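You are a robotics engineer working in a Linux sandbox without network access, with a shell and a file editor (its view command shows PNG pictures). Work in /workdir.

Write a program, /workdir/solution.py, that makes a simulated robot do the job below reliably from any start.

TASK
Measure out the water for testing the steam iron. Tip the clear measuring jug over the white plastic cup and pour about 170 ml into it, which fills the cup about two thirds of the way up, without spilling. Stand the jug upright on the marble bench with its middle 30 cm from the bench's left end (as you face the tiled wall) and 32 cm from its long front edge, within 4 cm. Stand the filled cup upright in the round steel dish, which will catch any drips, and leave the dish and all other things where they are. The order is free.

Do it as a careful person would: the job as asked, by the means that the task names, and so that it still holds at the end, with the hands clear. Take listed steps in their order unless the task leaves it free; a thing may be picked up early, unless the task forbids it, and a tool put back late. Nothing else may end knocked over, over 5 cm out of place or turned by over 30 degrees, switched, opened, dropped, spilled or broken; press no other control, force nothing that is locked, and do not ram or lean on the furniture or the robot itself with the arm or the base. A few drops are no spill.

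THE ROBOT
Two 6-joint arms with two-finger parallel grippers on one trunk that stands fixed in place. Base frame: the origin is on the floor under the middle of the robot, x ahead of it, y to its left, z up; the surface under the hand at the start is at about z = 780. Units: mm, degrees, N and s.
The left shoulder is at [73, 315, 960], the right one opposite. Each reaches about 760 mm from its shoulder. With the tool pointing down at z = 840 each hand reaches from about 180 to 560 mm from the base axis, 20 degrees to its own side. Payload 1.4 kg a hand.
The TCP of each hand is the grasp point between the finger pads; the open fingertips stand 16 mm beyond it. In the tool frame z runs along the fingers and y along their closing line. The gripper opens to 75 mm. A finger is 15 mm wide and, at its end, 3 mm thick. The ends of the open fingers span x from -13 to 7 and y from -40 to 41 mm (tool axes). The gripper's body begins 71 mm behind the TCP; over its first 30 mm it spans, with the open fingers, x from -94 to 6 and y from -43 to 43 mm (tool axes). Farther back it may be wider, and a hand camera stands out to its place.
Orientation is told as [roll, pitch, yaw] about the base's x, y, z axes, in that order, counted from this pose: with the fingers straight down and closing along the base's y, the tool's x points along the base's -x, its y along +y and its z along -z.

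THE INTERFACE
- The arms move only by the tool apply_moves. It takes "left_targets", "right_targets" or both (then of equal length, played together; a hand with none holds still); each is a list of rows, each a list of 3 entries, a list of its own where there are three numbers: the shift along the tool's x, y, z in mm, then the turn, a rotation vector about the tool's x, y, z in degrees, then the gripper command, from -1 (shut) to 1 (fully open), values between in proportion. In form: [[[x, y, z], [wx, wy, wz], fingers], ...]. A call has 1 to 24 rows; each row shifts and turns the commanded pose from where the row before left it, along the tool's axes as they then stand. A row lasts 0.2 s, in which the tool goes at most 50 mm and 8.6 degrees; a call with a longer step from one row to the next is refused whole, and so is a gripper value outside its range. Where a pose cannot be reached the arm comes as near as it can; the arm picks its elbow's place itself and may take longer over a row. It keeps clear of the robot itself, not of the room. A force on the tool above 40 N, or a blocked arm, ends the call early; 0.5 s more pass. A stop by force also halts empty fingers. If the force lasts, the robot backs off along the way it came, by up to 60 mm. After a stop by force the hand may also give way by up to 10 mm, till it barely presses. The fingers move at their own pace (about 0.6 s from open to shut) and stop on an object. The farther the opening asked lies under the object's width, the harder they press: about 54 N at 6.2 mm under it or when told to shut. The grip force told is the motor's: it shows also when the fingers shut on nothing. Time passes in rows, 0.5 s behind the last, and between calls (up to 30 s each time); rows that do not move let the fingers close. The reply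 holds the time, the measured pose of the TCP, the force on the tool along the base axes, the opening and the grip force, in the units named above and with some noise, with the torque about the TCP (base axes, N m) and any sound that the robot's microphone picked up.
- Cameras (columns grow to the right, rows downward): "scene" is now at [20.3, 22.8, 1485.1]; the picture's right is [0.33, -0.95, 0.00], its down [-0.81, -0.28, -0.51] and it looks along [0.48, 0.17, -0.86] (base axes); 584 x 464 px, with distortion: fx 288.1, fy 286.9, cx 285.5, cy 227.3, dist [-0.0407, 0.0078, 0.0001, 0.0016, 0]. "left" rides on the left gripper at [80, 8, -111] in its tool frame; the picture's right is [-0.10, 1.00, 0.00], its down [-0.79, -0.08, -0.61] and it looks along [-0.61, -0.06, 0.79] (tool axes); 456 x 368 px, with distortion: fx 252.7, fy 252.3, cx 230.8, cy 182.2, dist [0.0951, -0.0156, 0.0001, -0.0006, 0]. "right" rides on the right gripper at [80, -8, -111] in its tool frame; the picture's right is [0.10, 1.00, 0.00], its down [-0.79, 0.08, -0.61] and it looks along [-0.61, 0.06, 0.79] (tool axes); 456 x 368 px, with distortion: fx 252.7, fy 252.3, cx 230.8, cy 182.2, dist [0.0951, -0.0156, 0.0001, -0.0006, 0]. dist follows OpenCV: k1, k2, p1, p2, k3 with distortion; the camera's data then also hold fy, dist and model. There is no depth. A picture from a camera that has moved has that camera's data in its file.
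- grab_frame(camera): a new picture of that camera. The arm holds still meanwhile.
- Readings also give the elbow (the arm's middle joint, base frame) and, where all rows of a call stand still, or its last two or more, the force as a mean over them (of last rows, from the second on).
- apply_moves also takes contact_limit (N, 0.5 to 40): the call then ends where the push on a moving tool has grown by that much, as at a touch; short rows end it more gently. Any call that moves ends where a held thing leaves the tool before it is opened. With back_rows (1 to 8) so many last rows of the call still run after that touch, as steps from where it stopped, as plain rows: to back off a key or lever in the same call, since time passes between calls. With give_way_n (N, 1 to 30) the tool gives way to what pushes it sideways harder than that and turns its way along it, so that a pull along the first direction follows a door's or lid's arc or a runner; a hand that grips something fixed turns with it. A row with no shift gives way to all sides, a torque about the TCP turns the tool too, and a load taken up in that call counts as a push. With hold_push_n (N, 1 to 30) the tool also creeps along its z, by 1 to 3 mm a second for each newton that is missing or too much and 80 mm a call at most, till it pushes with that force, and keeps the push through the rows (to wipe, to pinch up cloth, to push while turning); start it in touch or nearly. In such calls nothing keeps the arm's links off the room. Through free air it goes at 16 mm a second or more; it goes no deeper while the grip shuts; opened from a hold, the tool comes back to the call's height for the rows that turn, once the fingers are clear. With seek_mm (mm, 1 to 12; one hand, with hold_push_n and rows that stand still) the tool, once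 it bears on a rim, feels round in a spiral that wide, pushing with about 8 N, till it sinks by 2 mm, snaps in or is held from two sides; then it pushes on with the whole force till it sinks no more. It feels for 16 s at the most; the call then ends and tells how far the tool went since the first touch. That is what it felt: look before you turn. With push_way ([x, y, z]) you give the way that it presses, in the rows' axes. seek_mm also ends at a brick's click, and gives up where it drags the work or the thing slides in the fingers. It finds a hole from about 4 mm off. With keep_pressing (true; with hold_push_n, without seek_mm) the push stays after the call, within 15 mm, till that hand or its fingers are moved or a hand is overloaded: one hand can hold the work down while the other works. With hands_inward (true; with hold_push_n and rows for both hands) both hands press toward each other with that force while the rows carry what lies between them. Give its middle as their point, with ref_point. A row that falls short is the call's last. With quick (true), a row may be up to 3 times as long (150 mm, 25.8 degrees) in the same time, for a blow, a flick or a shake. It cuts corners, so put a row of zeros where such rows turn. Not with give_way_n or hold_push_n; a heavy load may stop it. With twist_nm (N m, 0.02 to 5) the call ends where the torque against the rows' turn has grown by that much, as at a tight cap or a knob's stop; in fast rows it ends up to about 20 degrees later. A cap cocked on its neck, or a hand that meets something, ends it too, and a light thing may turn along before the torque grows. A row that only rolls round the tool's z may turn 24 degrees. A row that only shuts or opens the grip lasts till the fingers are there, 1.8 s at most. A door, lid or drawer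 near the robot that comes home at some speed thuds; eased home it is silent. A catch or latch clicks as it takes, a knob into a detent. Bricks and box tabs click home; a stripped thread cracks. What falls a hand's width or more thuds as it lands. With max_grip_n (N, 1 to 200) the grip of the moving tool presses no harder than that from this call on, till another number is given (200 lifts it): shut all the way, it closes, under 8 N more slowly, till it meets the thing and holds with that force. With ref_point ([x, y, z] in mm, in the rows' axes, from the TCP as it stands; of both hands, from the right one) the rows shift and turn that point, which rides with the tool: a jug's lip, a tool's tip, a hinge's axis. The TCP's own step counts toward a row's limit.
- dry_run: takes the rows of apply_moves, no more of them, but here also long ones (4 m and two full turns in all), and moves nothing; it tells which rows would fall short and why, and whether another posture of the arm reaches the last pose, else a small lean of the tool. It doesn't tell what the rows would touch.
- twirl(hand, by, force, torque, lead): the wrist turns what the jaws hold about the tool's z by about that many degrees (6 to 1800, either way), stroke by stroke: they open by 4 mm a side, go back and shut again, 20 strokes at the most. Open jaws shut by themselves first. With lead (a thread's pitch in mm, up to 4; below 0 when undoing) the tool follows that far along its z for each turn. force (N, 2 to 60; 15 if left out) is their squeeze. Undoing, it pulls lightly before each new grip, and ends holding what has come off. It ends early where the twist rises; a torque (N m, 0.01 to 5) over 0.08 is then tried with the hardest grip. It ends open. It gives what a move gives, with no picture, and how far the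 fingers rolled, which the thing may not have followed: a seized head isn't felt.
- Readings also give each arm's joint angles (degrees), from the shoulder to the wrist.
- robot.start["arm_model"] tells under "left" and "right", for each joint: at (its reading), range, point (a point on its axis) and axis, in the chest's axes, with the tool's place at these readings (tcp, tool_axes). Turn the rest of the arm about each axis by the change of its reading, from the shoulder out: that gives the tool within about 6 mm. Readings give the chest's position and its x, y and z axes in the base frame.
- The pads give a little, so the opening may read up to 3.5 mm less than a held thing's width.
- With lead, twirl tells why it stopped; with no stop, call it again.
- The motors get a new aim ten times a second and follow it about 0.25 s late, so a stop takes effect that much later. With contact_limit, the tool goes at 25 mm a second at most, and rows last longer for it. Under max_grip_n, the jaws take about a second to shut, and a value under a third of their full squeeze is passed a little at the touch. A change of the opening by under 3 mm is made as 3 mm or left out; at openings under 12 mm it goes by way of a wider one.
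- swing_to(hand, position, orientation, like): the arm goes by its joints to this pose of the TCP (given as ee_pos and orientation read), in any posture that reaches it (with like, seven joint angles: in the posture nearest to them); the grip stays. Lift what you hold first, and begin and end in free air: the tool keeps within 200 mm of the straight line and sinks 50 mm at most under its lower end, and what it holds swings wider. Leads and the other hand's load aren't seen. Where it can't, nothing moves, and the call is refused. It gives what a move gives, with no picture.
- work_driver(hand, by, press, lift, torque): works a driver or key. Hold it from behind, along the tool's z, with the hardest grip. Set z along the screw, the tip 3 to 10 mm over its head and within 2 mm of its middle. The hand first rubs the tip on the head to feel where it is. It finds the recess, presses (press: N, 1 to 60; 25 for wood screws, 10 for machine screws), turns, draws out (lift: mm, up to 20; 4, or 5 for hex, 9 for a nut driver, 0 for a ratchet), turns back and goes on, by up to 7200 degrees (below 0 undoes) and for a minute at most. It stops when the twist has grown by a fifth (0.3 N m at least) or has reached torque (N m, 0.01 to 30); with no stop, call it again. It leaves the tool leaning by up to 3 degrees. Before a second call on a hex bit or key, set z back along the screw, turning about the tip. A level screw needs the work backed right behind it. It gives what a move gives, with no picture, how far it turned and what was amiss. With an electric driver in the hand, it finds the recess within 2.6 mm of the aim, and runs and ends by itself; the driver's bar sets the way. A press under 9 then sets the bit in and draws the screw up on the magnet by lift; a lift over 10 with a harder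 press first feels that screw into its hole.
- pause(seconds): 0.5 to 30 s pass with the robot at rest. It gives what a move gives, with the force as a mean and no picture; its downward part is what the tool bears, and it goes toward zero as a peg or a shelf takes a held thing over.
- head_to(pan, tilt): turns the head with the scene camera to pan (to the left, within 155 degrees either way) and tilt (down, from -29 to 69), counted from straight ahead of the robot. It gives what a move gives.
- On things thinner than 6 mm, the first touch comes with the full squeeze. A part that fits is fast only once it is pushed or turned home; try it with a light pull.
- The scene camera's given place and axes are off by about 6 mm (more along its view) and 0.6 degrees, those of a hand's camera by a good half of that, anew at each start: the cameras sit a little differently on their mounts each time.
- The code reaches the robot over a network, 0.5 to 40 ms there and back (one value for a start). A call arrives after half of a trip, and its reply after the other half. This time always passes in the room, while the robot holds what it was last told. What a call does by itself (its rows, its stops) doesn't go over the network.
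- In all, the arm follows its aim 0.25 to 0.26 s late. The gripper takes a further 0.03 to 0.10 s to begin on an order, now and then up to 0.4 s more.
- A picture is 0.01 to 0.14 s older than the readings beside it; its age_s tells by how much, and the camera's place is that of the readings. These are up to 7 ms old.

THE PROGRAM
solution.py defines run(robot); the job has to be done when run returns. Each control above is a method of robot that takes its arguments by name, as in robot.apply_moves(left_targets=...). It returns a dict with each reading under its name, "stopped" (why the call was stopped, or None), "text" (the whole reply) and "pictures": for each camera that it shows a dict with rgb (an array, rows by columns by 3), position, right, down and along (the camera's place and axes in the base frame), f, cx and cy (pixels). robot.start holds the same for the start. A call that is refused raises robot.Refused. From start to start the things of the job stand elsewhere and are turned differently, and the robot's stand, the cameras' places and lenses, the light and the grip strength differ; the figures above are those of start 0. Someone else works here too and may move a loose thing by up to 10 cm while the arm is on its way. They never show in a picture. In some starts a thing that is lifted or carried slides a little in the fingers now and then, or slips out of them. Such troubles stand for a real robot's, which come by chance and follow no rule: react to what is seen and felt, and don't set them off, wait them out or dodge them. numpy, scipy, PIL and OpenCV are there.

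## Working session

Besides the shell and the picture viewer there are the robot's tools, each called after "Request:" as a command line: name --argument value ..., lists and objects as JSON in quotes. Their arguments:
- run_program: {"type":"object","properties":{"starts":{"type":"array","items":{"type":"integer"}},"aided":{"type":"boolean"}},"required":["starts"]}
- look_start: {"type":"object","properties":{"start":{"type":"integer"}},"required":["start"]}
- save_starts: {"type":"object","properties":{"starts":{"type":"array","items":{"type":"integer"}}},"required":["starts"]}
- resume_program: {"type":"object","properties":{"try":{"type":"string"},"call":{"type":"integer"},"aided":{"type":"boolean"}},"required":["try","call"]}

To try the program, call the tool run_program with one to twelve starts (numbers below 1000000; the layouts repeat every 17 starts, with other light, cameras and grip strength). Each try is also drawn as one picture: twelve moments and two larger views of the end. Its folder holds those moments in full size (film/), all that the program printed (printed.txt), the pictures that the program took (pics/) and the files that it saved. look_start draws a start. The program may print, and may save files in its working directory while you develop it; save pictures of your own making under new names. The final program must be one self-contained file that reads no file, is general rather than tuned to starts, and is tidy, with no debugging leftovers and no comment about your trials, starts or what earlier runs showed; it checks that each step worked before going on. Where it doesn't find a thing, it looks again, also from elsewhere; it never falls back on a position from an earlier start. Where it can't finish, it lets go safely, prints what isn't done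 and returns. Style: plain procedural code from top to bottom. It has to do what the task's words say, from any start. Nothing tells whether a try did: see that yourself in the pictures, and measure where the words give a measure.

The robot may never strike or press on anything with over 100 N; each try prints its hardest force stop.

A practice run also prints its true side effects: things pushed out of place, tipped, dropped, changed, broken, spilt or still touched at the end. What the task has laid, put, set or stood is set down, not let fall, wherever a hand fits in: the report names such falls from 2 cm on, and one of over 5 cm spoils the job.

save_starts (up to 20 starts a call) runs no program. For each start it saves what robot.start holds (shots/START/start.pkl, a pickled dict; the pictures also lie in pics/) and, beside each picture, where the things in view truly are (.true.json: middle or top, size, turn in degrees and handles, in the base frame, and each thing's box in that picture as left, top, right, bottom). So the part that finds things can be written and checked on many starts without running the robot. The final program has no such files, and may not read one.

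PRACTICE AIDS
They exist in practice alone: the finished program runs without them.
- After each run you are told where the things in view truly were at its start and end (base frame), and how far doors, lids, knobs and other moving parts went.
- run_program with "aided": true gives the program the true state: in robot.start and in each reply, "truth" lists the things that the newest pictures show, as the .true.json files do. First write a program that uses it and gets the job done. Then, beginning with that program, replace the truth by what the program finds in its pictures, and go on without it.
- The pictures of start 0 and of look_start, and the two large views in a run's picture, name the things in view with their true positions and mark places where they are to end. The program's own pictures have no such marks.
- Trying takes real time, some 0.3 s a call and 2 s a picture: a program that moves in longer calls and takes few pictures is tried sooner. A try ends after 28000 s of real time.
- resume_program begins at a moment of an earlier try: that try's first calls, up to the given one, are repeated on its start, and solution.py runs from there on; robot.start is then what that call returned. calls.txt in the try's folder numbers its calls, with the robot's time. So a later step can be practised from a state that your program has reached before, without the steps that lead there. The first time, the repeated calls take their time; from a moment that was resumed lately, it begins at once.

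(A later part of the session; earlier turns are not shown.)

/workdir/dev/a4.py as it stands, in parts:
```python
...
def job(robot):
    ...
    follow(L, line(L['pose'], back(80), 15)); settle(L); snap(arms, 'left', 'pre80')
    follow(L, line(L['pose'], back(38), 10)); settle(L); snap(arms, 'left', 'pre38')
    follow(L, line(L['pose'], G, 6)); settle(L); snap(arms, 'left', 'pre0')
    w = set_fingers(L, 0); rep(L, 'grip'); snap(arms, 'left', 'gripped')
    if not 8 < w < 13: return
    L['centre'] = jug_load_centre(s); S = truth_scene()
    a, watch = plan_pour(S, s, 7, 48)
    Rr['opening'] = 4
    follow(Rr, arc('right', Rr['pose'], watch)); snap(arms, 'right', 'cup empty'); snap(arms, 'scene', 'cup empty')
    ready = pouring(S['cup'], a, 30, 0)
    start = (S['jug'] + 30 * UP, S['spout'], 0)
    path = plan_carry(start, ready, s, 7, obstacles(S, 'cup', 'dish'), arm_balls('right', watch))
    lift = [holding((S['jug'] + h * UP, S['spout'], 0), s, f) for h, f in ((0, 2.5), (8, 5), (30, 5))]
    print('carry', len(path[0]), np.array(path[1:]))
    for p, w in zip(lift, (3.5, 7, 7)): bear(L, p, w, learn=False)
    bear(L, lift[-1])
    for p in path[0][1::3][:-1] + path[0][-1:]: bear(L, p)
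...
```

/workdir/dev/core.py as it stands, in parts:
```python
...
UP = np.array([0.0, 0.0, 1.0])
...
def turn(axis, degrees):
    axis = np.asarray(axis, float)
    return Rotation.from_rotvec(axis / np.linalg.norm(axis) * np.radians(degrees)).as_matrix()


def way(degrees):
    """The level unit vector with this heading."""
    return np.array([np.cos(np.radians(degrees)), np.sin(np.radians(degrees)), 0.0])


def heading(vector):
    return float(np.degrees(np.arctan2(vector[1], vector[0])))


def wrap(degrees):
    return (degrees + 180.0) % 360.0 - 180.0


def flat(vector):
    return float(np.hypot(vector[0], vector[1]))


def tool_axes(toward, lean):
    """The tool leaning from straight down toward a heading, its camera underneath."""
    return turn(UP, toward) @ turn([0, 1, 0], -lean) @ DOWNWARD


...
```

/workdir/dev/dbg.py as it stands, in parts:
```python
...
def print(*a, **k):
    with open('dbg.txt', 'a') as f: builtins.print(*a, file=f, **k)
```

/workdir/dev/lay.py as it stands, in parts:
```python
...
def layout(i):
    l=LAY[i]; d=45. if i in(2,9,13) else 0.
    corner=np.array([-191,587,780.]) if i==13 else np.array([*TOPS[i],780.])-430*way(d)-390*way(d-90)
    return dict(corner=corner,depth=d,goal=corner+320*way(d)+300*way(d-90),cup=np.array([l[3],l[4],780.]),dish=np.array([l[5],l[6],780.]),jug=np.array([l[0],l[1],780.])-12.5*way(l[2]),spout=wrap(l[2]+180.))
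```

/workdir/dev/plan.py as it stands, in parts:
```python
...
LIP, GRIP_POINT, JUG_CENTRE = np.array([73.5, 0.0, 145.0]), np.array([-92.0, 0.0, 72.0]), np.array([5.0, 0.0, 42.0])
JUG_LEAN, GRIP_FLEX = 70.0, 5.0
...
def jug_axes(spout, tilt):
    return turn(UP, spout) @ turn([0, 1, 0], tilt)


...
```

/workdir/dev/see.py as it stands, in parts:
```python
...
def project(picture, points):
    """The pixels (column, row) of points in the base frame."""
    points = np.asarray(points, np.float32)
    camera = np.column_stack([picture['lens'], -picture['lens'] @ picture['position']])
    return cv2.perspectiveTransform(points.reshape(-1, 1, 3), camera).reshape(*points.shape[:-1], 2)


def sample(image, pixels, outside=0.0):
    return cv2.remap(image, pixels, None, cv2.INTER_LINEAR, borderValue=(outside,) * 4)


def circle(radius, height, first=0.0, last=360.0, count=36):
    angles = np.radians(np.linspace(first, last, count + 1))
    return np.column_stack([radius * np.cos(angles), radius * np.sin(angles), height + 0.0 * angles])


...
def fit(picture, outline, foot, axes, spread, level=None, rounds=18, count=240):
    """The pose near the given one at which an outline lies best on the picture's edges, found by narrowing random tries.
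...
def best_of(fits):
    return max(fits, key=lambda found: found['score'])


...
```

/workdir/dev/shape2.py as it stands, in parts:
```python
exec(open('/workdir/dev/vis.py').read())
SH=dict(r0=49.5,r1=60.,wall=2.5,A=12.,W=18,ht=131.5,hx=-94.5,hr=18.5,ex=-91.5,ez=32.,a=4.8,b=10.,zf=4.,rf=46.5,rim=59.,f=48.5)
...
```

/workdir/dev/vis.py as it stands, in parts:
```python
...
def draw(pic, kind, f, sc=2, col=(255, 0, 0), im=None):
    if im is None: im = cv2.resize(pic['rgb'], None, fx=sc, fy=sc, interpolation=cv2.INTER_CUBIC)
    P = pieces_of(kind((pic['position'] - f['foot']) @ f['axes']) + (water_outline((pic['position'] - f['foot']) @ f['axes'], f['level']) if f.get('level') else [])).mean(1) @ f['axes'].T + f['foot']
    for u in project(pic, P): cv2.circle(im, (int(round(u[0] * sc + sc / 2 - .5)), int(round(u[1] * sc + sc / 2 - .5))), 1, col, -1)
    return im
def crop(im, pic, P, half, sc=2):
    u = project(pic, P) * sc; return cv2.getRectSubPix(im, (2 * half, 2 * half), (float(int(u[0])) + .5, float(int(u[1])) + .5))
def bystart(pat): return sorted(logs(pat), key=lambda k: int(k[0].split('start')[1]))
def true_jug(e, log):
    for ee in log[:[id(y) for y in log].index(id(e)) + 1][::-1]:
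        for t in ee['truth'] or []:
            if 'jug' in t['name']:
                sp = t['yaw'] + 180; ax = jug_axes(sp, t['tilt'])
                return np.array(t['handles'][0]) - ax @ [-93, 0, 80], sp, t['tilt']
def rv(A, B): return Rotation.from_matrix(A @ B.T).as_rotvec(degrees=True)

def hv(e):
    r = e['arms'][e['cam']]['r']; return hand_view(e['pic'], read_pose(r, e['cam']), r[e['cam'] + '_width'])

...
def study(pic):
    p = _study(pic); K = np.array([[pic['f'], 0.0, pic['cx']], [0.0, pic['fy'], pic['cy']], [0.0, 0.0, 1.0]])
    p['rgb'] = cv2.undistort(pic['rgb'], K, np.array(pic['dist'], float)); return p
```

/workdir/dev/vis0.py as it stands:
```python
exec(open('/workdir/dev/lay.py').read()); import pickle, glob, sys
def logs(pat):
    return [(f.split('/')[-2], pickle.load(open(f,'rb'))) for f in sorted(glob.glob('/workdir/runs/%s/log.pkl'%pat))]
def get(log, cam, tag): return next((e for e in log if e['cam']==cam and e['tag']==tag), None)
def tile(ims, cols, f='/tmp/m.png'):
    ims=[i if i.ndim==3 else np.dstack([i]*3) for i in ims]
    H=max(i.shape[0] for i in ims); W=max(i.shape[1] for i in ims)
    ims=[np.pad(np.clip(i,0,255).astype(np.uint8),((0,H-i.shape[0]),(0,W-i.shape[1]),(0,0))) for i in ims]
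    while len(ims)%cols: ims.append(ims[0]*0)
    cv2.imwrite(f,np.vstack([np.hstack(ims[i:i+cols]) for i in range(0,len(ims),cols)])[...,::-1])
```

View /tmp/m.png

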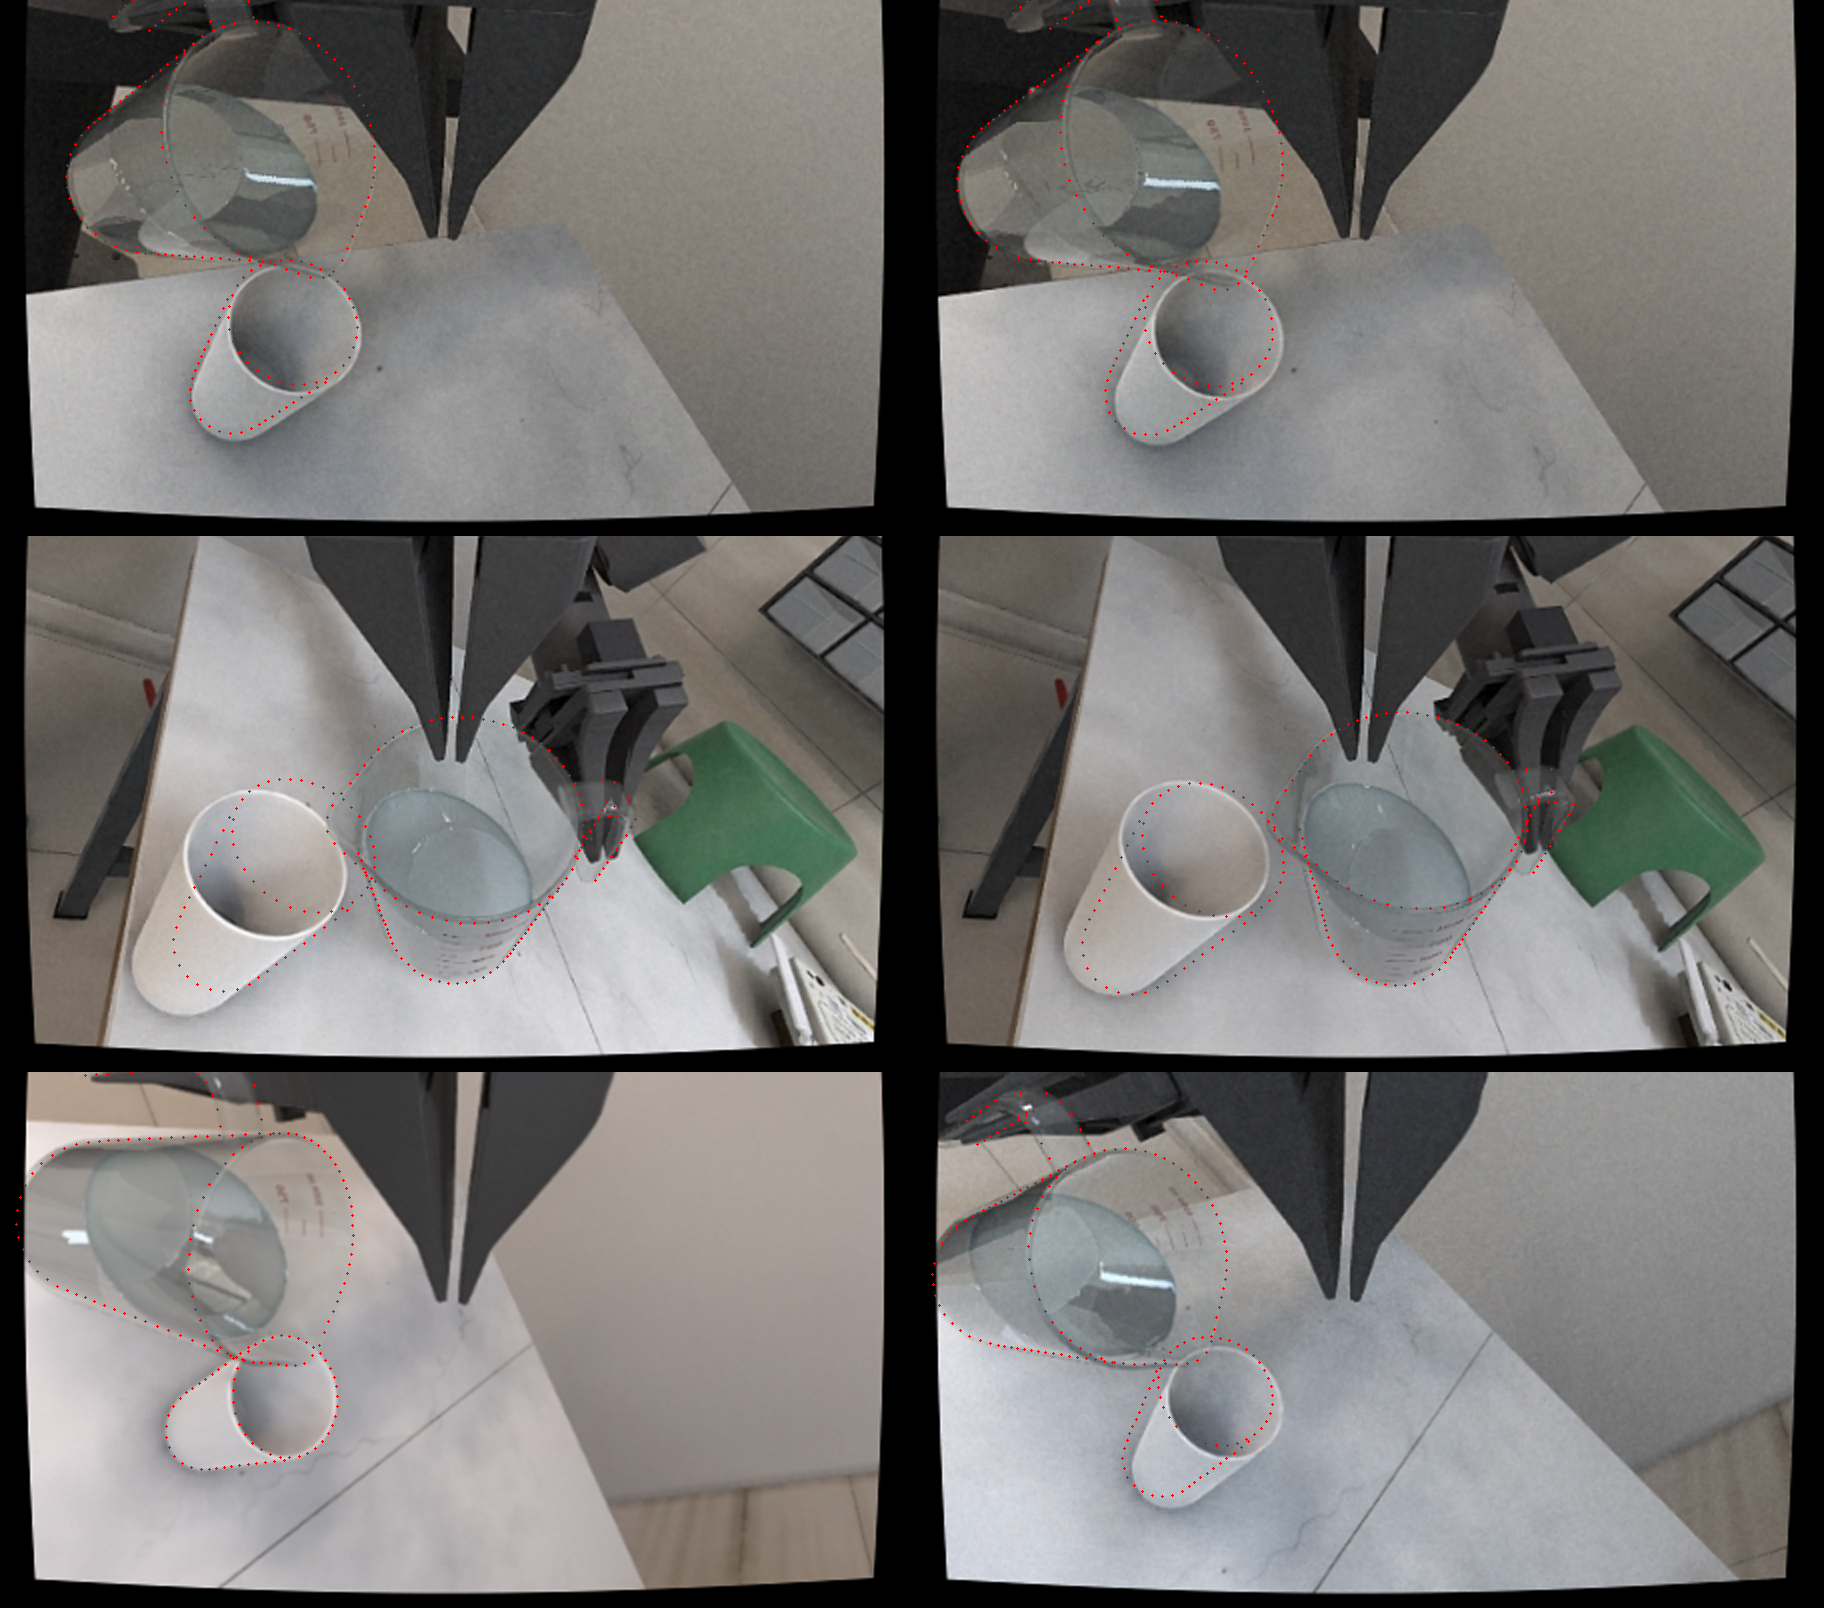

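```bash
cd /workdir; cat > /tmp/b.py <<'EOF'
exec(open('/workdir/dev/vis.py').read())
def true_cup(e,log):
    for ee in log[:[id(y) for y in log].index(id(e)) + 1][::-1]:
        for t in ee['truth'] or []:
            if 'cup' in t['name']: return np.array(t['centre'])-50*UP
for k,log in bystart('03[349]*'):
    e0=get(log,'right','cup empty')
    if not e0: continue
    print(k)
    for tag in ('cup empty','ready','near'):
        e=get(log,'right',tag); p=hv(e); C=true_cup(e,log)
        c=best_of([fit(p,cup_outline,C,np.eye(3),[13,13,10,3,3,0,0],None,21,400) for _ in range(1)]); mouth=c['foot']+100*c['axes'][:,2]
        ax=lambda q: np.array([q['right'],q['down'],q['along']]).T
        print('  ',tag,C,'cup %.2f'%c['score'],mouth-C-100*UP,rv(c['axes'],np.eye(3)),'cam',np.array(e['pic']['position'])-e0['pic']['position'],rv(ax(e['pic']),ax(e0['pic'])),end=' ')
        if tag=='cup empty': print(); continue
        foot,sp,tl=true_jug(e,log); A=jug_axes(sp,tl)
        P,R=e['arms']['left']['pose']; s=1 if (R[:,2]@way(sp+90))<0 else -1
        A0=R@tool_axes(-90*s,JUG_LEAN).T@turn([0,1,0],5); F0=P-A0@GRIP_POINT
        g=fit(p,jug_outline,F0,A0,[13,13,13,3.5,3.5,4,0],None,24,600)
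        Z=turn(UP,sp); rel=(g['foot']+g['axes']@LIP-mouth)@c['axes']@Z; tr=(foot+A@LIP-C-100*UP)@Z
        print('liperr',rel-tr,'rot',rv(c['axes'].T@g['axes'],A)@Z)
EOF
python3 /tmp/b.py
```

```text
034_start17
   cup empty [418.  80. 780.] cup 0.74 [-3.3  3.6 -1.4] [-0.6  1.2  0. ] cam [0. 0. 0.] [-0.  0.  0.] 
   ready [418.  80. 780.] cup 0.80 [-2.6  2.   2.2] [-0.3  1.3  0. ] cam [0.4 0.5 0.5] [ 0.1 -0.1  0. ] liperr [ 4.2 -9.9  1.3] rot [ 1.9 -0.3 -5.3]
   near [423.  80. 780.] cup 0.79 [-2.9  1.8  2.6] [-0.2  1.1  0. ] cam [0.4 0.6 0.7] [ 0.1 -0.1  0. ] liperr [ 1.7 -9.1 -2.5] rot [ 1.   0.1 -6.3]
039_start17
   cup empty [418.  80. 780.] cup 0.74 [-2.8  3.2 -0.6] [-0.5  1.2  0. ] cam [0. 0. 0.] [0. 0. 0.] 
   ready [418.  80. 780.] cup 0.81 [-2.3  1.8  2.5] [-0.5  1.2  0. ] cam [ 0.2  0.1 -0.1] [ 0. -0. -0.] liperr [-0.1 -2.1 -3.7] rot [ 0.5 -0.5 -3.7]
   near [426.  84. 780.] cup 0.76 [-2.8  1.6  1.7] [-0.2  1.2  0. ] cam [0.3 0.2 0. ] [ 0. -0. -0.] liperr [ 2.2 -8.5 -1.2] rot [-1.   0.5 -5.4]
034_start19
   cup empty [566. -99. 780.] cup 0.75 [-3.1 10.4  1.3] [1.1 1.2 0. ] cam [0. 0. 0.] [-0.  0. -0.] 
   ready [566. -99. 780.] cup 0.80 [-2.4  9.2  1.4] [1.1 1.4 0. ] cam [ 0.3 -0.4 -0.7] [-0.   0.1 -0.1] liperr [-1.4 15.1  3.1] rot [-8.7 -1.4  3.7]
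   near [ 560. -118.  780.] cup 0.79 [-2.7 10.2  0.5] [1.  1.4 0. ] cam [ 0.3 -0.6 -0.8] [-0.   0.1 -0.1] liperr [ 3.6 13.4  0.3] rot [-5.8  0.8  2.4]
039_start19
   cup empty [566. -99. 780.] cup 0.75 [-3.2  9.7  0.5] [1.  1.2 0. ] cam [0. 0. 0.] [-0.  0. -0.] 
   ready [566. -99. 780.] cup 0.79 [-2.7  9.2  1.5] [1.1 1.5 0. ] cam [0.2 0.2 0.3] [ 0.  -0.1  0. ] liperr [ 2.5  6.7 -3.7] rot [-0.7  1.8  0.2]
   near [ 560. -105.  780.] cup 0.80 [-2.9  9.5  1. ] [1.  1.4 0. ] cam [0.3 0.3 0.4] [ 0.  -0.1  0. ] liperr [-1.3  1.2 -3.3] rot [-1.7  0.9 -2. ]
034_start21
   cup empty [526.  62. 780.] cup 0.84 [ 1.4 -5.4 -3. ] [-2.4  1.6  0. ] cam [0. 0. 0.] [ 0.  0. -0.] 
   ready [526.  62. 780.] cup 0.86 [ 0.9 -6.4 -1.4] [-2.1  1.3  0. ] cam [-0.3  0.5  0.1] [0.  0.  0.1] liperr [ 3.2 -6.9 -1.7] rot [ 2.8 -0.6 -2.1]
   near [526.  62. 780.] cup 0.80 [ 0.8 -6.4 -1.3] [-2.2  1.1  0. ] cam [-0.3  0.6  0.1] [0.  0.  0.1] liperr [ 1.  -3.6 -6.2] rot [ 0.9 -0.3 -3.2]
033_start22
   cup empty [482.  39. 780.] cup 0.72 [-0.3  3.5  1.2] [-0.9 -0.4  0. ] cam [0. 0. 0.] [0. 0. 0.] 
   ready [482.  39. 780.] cup 0.79 [-0.3  1.4  4.6] [-0.6 -0.8  0. ] cam [ 0.   0.  -0.5] [-0.   0.1  0. ] liperr [ 2.1 -8.4  0.6] rot [ 7.4 -1.1 -5.7]
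   near [492.  40. 780.] cup 0.79 [-0.9  1.6  3.7] [-0.9 -1.   0. ] cam [-0.1  0.1 -0.5] [-0.   0.1  0. ] liperr [  1.9 -10.6   0.1] rot [ 6.9 -2.  -8.6]
034_start23
   cup empty [ 383. -127.  780.] cup 0.82 [ 3.3 -3.1 -2.5] [-2.5  0.8  0. ] cam [0. 0. 0.] [-0. -0.  0.] 
   ready [ 383. -127.  780.] cup 0.85 [ 3.4 -3.8 -1.2] [-2.6  1.   0. ] cam [0.1 0.  0.2] [ 0.  -0.1  0. ] liperr [ 3.3  3.4 -5.2] rot [-1.3  2.2  4.2]
   near [ 383. -127.  780.] cup 0.84 [ 3.5 -4.1 -0.8] [-2.5  1.1  0. ] cam [0.1 0.  0.2] [ 0.  -0.1  0. ] liperr [ 2.5  3.8 -5.7] rot [-1.8  2.3  4.6]
034_start24
   cup empty [469.   2. 780.] cup 0.81 [-2.6  0.  -2.8] [-0.8  2.2  0. ] cam [0. 0. 0.] [-0. -0. -0.] 
   ready [469.   2. 780.] cup 0.85 [-2.2 -1.6 -0. ] [-0.5  2.1  0. ] cam [0.3 0.6 0.3] [ 0.1 -0.1  0.1] liperr [  1.1 -11.9  -2.7] rot [ 0.7  0.4 -4.3]
   near [474.   1. 780.] cup 0.83 [-2.5 -1.3 -0.1] [-0.4  2.   0. ] cam [0.3 0.6 0.3] [ 0.1 -0.1  0.1] liperr [-1.4 -0.3 -8.6] rot [1.4 1.4 0.2]
034_start25
   cup empty [451. -69. 780.] cup 0.80 [ 5.1  3.2 11.8] [1.7 0.4 0. ] cam [0. 0. 0.] [-0.  0. -0.] 
   ready [451. -69. 780.] cup 0.80 [ 5.   3.2 11.3] [1.6 0.3 0. ] cam [ 0.4 -0.1  0.4] [ 0.1 -0.1 -0. ] liperr [-0.2  8.3 -5.9] rot [-4.1  2.6  0.4]
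   near [449. -70. 780.] cup 0.81 [ 4.9  2.7 11.9] [1.8 0.1 0. ] cam [ 0.4 -0.1  0.3] [ 0.1 -0.1  0. ] liperr [ 2.7  2.1 -2. ] rot [-0.8  1.6 -2.3]
```

```bash
cd /workdir; cat > /tmp/b.py <<'EOF'
exec(open('/workdir/dev/vis.py').read())
for k,log in bystart('03[349]*'):
    for tag in ('over','near'):
        e=get(log,'right' if tag=='near' else 'left',tag)
        if not e: continue
        t=[t for t in e['truth'] if 'jug' in t['name']]
        if not t: continue
        t=t[0]; d=np.array(t['centre'])-t['handles'][0]
        print(k,tag,t['size'],'yaw',wrap(t['yaw']+180),'tilt',t['tilt'],'head %.1f'%heading(d),'pitch %.1f'%np.degrees(np.arctan2(-d[2],flat(d))),'len %.1f'%np.linalg.norm(d),t['foot_top_z'], t['centre'][2])
EOF
python3 /tmp/b.py
```

```text
034_start17 over [173.0, 120.0, 145.0] yaw 36.0 tilt 0 head 35.9 pitch 5.7 len 80.6 [780.0, 925.0] 852.0
034_start17 near [173.0, 120.0, 145.0] yaw 21.0 tilt 31 head 21.5 pitch 36.2 len 81.2 [791.0, 1008.0] 899.0
039_start17 over [173.0, 120.0, 145.0] yaw 36.0 tilt 0 head 35.9 pitch 5.7 len 80.6 [780.0, 925.0] 852.0
039_start17 near [173.0, 120.0, 145.0] yaw 20.0 tilt 31 head 19.8 pitch 36.5 len 80.7 [795.0, 1009.0] 902.0
034_start18 over [173.0, 120.0, 145.0] yaw 42.0 tilt 0 head 41.5 pitch 5.7 len 80.5 [780.0, 925.0] 852.0
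034_start19 over [173.0, 120.0, 145.0] yaw -78.0 tilt 0 head -77.7 pitch 5.7 len 80.2 [780.0, 925.0] 852.0
034_start19 near [173.0, 120.0, 145.0] yaw -141.0 tilt 35 head -141.5 pitch 39.2 len 80.8 [761.0, 989.0] 875.0
039_start19 over [173.0, 120.0, 145.0] yaw -78.0 tilt 0 head -77.7 pitch 5.7 len 80.2 [780.0, 925.0] 852.0
039_start19 near [173.0, 120.0, 145.0] yaw -136.0 tilt 36 head -136.3 pitch 41.1 len 80.7 [781.0, 1004.0] 893.0
034_start20 over [173.0, 120.0, 145.0] yaw 50.0 tilt 0 head 50.0 pitch 5.6 len 81.3 [780.0, 925.0] 852.0
034_start21 over [173.0, 120.0, 145.0] yaw 109.0 tilt 0 head 108.9 pitch 5.7 len 80.7 [780.0, 925.0] 852.0
034_start21 near [173.0, 120.0, 145.0] yaw 19.0 tilt 33 head 19.3 pitch 38.2 len 80.9 [789.0, 1006.0] 898.0
033_start22 over [173.0, 120.0, 145.0] yaw 98.0 tilt 0 head 97.8 pitch 5.7 len 81.1 [780.0, 925.0] 852.0
033_start22 near [173.0, 120.0, 145.0] yaw 17.0 tilt 37 head 18.1 pitch 41.0 len 80.8 [767.0, 1000.0] 884.0
034_start23 over [173.0, 120.0, 145.0] yaw -131.0 tilt 0 head -131.5 pitch 5.7 len 80.5 [780.0, 925.0] 852.0
034_start23 near [173.0, 120.0, 145.0] yaw -174.0 tilt 29 head -173.9 pitch 34.7 len 80.8 [790.0, 1003.0] 896.0
034_start24 over [173.0, 120.0, 145.0] yaw 100.0 tilt 0 head 99.9 pitch 5.6 len 81.6 [780.0, 925.0] 852.0
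034_start24 near [173.0, 120.0, 145.0] yaw 11.0 tilt 34 head 11.1 pitch 39.4 len 80.4 [785.0, 1005.0] 895.0
034_start25 over [173.0, 120.0, 145.0] yaw -81.0 tilt 0 head -81.5 pitch 5.6 len 81.3 [780.0, 925.0] 852.0
034_start25 near [173.0, 120.0, 145.0] yaw -168.0 tilt 30 head -168.7 pitch 34.8 len 80.7 [781.0, 994.0] 887.0
```

```bash
cd /workdir; cat > /tmp/b.py <<'EOF'
exec(open('/workdir/dev/vis.py').read())
ims=[]; ims2=[]
for k,log in bystart('03[34]*'):
    e=get(log,'scene','over dish')
    if not e: continue
    S=layout(int(k.split('start')[1])%17); p=study(e['pic'])
    ims.append(crop(cv2.resize(p['rgb'],None,fx=2,fy=2,interpolation=cv2.INTER_CUBIC),p,S['dish']+40*UP,150,2))
    ims2.append(cv2.resize(get(log,'right','over dish')['pic']['rgb'][::-1,::-1],(300,242)))
tile(ims[:6]+ims2[:6],6)
EOF
python3 /tmp/b.py
```

```text
(no output)
```

View /tmp/m.png

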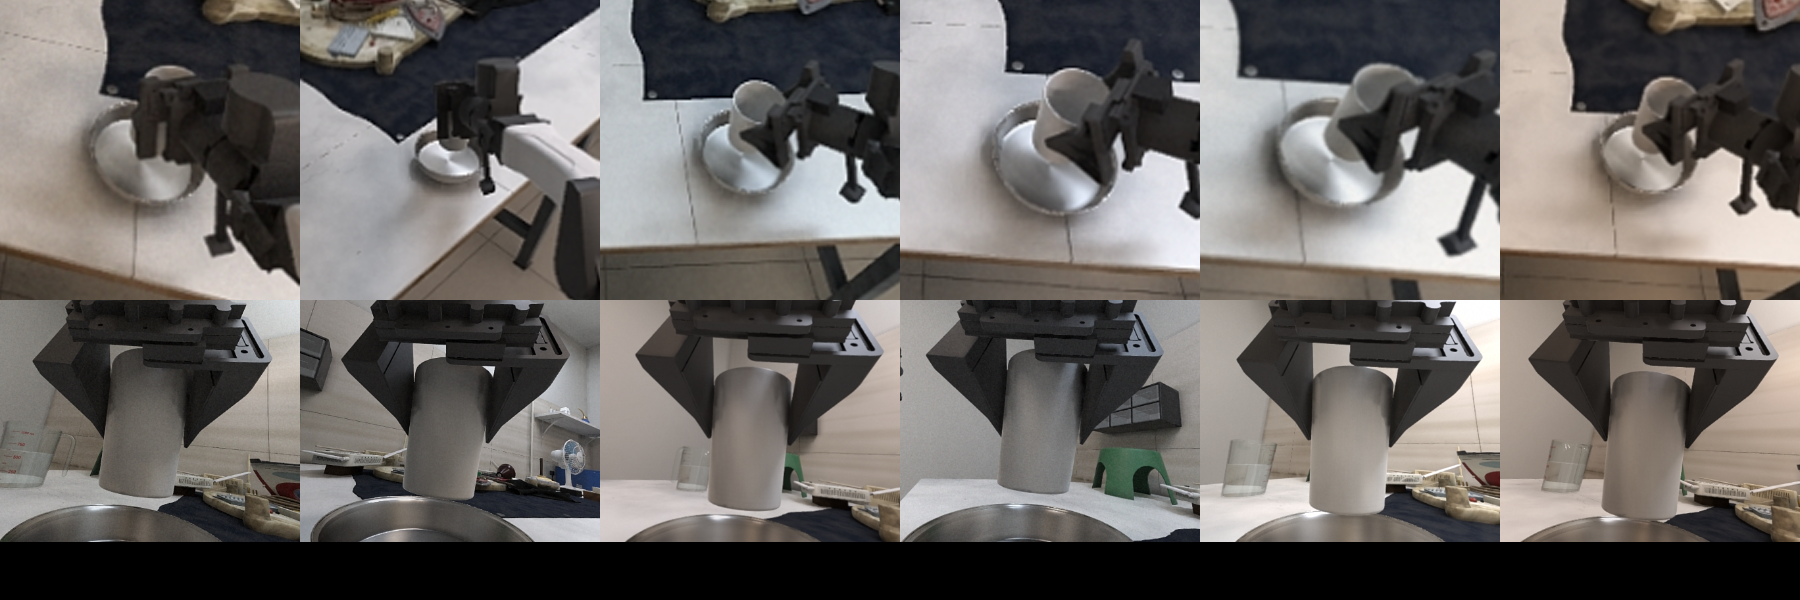

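```bash
cd /workdir; cat > /tmp/b.py <<'EOF'
exec(open('/workdir/dev/vis.py').read())
k,log=logs('032_start5')[0]; S=layout(5); ims=[]; prof=[]
c=dict(foot=S['cup'],axes=np.eye(3)); first=True
for e in log:
    if e['cam']!='right': continue
    p=hv(e); c=fit(p,cup_outline,c['foot'],c['axes'],[13,13,10,3,3,0,0] if first else [2,2,2,.7,.7,0,0],None,21 if first else 9,400 if first else 120); first=False
    eye=(p['position']-c['foot'])@c['axes']; H=np.arange(98,10,-.5); a0=heading(eye)+180
    P=np.array([circle(26.5+0.09*h,h,a0-80,a0+80,80) for h in H])@c['axes'].T+c['foot']; u=project(p,P)
    print(e['tag'],'%.2f'%c['score'],c['foot'],eye)
    t=sample(p['teal'],u); l=sample(p['light'],u)
    ims.append(np.hstack([sample(p['rgb'],u),np.dstack([128+(t-t[10:20].mean())*900]*3),np.dstack([200+(l-l[10:20].mean())*200]*3)]))
tile([cv2.resize(np.clip(i,0,255).astype(np.uint8),None,fx=1.5,fy=1.5) for i in ims[-15:]],5)
EOF
python3 /tmp/b.py
```

```text
cup empty 0.74 [487.7  42.6 780.9] [-170.2 -146.7  314. ]
tilt 0 0.63 [487.2  41.7 779.9] [-170.6 -147.5  313.1]
tilt 20 0.58 [489.1  42.3 779.1] [-168.7 -148.   316.1]
tilt 35 0.43 [489.5  42.4 778.6] [-170.6 -148.1  315.2]
tilt 40 0.45 [489.   42.5 779. ] [-166.5 -148.4  316.7]
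tilt 42 0.38 [488.7  42.  779.9] [-167.  -148.9  316.3]
tilt 44 0.35 [487.6  41.8 780.4] [-162.4 -148.7  315.7]
tilt 46 0.42 [487.5  43.4 780.6] [-165.4 -148.5  316. ]
tilt 48 0.42 [484.3  44.9 779.7] [-162.1 -149.8  316.5]
tilt 50 0.44 [481.7  45.8 780.2] [-161.8 -150.1  315.2]
tilt 52 0.49 [480.8  45.8 776.7] [-160.4 -150.7  317.2]
tilt 54 0.50 [479.2  46.1 774. ] [-160.8 -151.1  318. ]
back 0.59 [489.6  41.7 776.9] [-175.  -150.6  313.9]
```

View /tmp/m.png

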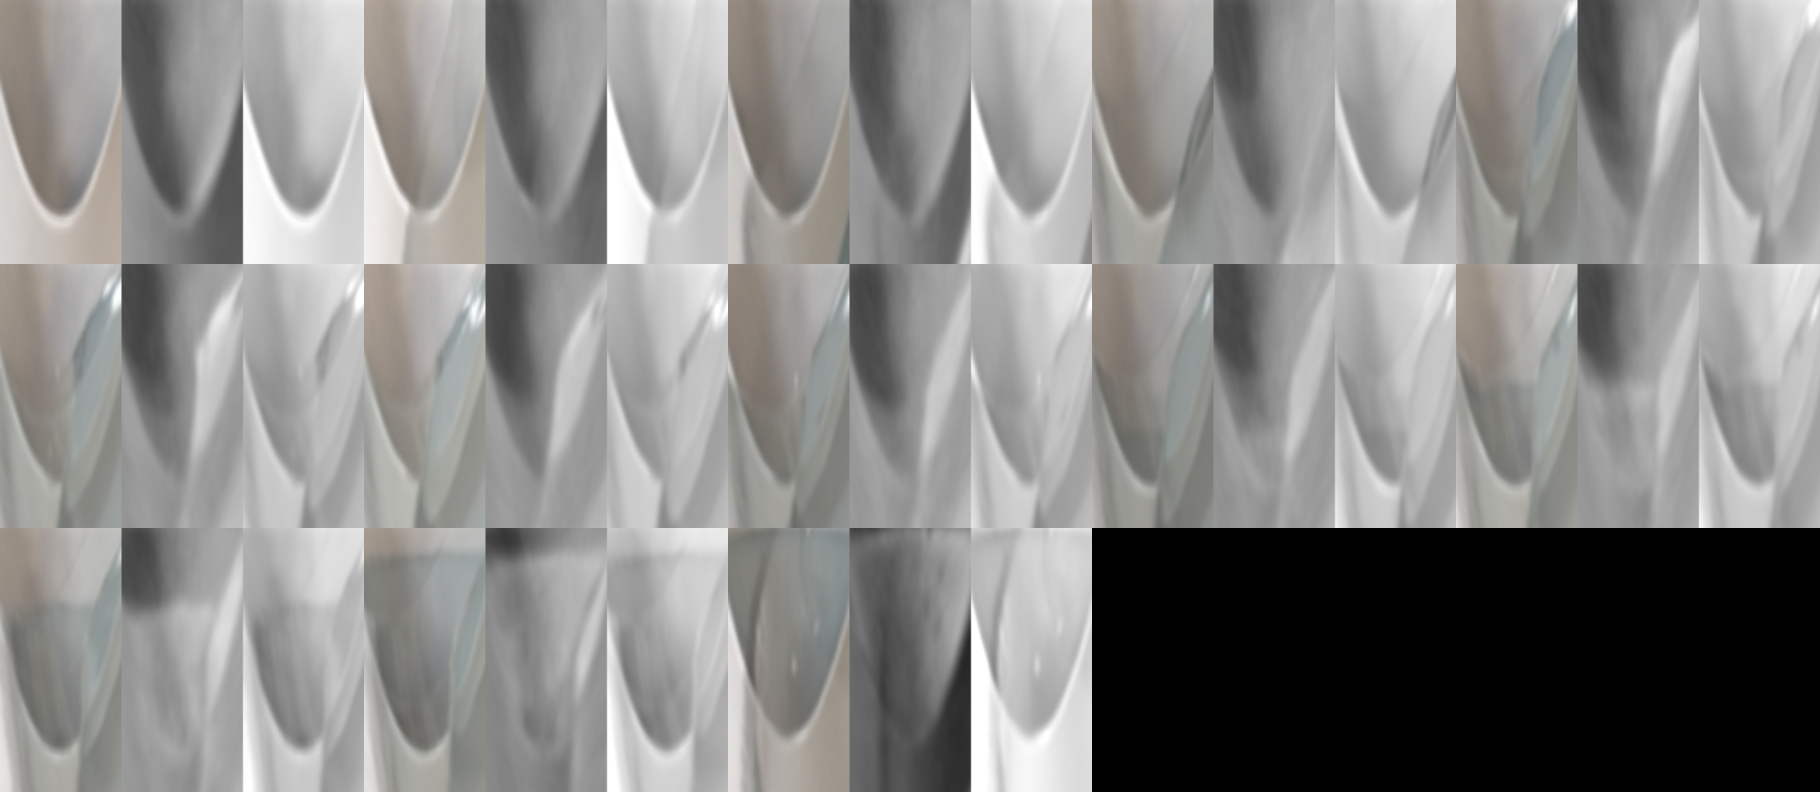

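```bash
cd /workdir; cp /tmp/m.png /tmp/m1.png; python3 dev/mont.py 032_start5 right "tilt 4,tilt 5,back,cup" 5 0.8; cp /tmp/m.png /tmp/m2.png; cp /tmp/m1.png /tmp/m.png
```

```text
/workdir/runs/032_start5/log.pkl 35 10
```

```bash
cd /workdir; ls -la dev; wc -l dev/*.py
```

```text
total 212
drwxr-xr-x 2 agent agent  4096 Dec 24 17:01 .
drwxr-xr-x 7 agent agent  4096 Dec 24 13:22 ..
-rw-r--r-- 1 agent agent  4387 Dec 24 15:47 a1.py
-rw-r--r-- 1 agent agent  5694 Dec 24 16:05 a2.py
-rw-r--r-- 1 agent agent  8017 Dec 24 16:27 a3.py
-rw-r--r-- 1 agent agent  6841 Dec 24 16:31 a4.py
-rw-r--r-- 1 agent agent  3008 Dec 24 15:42 base.py
-rw-r--r-- 1 agent agent  8880 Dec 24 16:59 core.py
-rw-r--r-- 1 agent agent     1 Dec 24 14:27 counter
-rw-r--r-- 1 agent agent  1051 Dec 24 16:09 dbg.py
-rw-r--r-- 1 agent agent  2213 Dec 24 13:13 e1.py
-rw-r--r-- 1 agent agent  1730 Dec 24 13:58 e10.py
-rw-r--r-- 1 agent agent  1542 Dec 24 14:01 e11.py
-rw-r--r-- 1 agent agent   796 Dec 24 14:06 e12.py
-rw-r--r-- 1 agent agent   952 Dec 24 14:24 e13.py
-rw-r--r-- 1 agent agent  1553 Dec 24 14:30 e14.py
-rw-r--r-- 1 agent agent  1411 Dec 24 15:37 e15.py
-rw-r--r-- 1 agent agent   640 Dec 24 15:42 e16.py
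-rw-r--r-- 1 agent agent  1777 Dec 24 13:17 e2.py
-rw-r--r-- 1 agent agent  1075 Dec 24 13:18 e3.py
-rw-r--r-- 1 agent agent  1709 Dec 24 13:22 e4.py
-rw-r--r-- 1 agent agent  1703 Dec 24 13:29 e5.py
-rw-r--r-- 1 agent agent  1481 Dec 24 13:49 e6.py
-rw-r--r-- 1 agent agent  1516 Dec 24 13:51 e7.py
-rw-r--r-- 1 agent agent  1281 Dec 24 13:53 e8.py
-rw-r--r-- 1 agent agent  1176 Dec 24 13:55 e9.py
-rw-r--r-- 1 agent agent  3623 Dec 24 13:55 ex.py
-rw-r--r-- 1 agent agent  2879 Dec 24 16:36 fit0.py
-rw-r--r-- 1 agent agent  1192 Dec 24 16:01 lay.py
-rw-r--r-- 1 agent agent  1850 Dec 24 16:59 mont.py
-rw-r--r-- 1 agent agent  1413 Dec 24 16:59 oldcam.py
-rw-r--r-- 1 agent agent 12086 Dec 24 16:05 plan.py
-rw-r--r-- 1 agent agent  1556 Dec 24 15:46 plan0.py
-rw-r--r-- 1 agent agent  2849 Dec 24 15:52 plan1.py
-rw-r--r-- 1 agent agent  1204 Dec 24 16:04 plan2.py
-rw-r--r-- 1 agent agent   140 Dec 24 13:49 pr.sh
-rw-r--r-- 1 agent agent   662 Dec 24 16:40 s1.py
-rw-r--r-- 1 agent agent 12961 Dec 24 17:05 see.py
-rw-r--r-- 1 agent agent  3381 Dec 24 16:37 shape.py
-rw-r--r-- 1 agent agent  2996 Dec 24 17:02 shape2.py
-rw-r--r-- 1 agent agent  1577 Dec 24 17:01 vis.py
-rw-r--r-- 1 agent agent   711 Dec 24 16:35 vis0.py
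    77 dev/a1.py
    82 dev/a2.py
   122 dev/a3.py
   101 dev/a4.py
    58 dev/base.py
   198 dev/core.py
    18 dev/dbg.py
    54 dev/e1.py
    37 dev/e10.py
    30 dev/e11.py
    15 dev/e12.py
    18 dev/e13.py
    28 dev/e14.py
    26 dev/e15.py
    15 dev/e16.py
    41 dev/e2.py
    23 dev/e3.py
    34 dev/e4.py
    25 dev/e5.py
    29 dev/e6.py
    39 dev/e7.py
    25 dev/e8.py
    22 dev/e9.py
    70 dev/ex.py
    46 dev/fit0.py
     8 dev/lay.py
    31 dev/mont.py
    27 dev/oldcam.py
   213 dev/plan.py
    22 dev/plan0.py
    49 dev/plan1.py
    13 dev/plan2.py
    14 dev/s1.py
   211 dev/see.py
    42 dev/shape.py
    39 dev/shape2.py
    24 dev/vis.py
    10 dev/vis0.py
  1936 total
```

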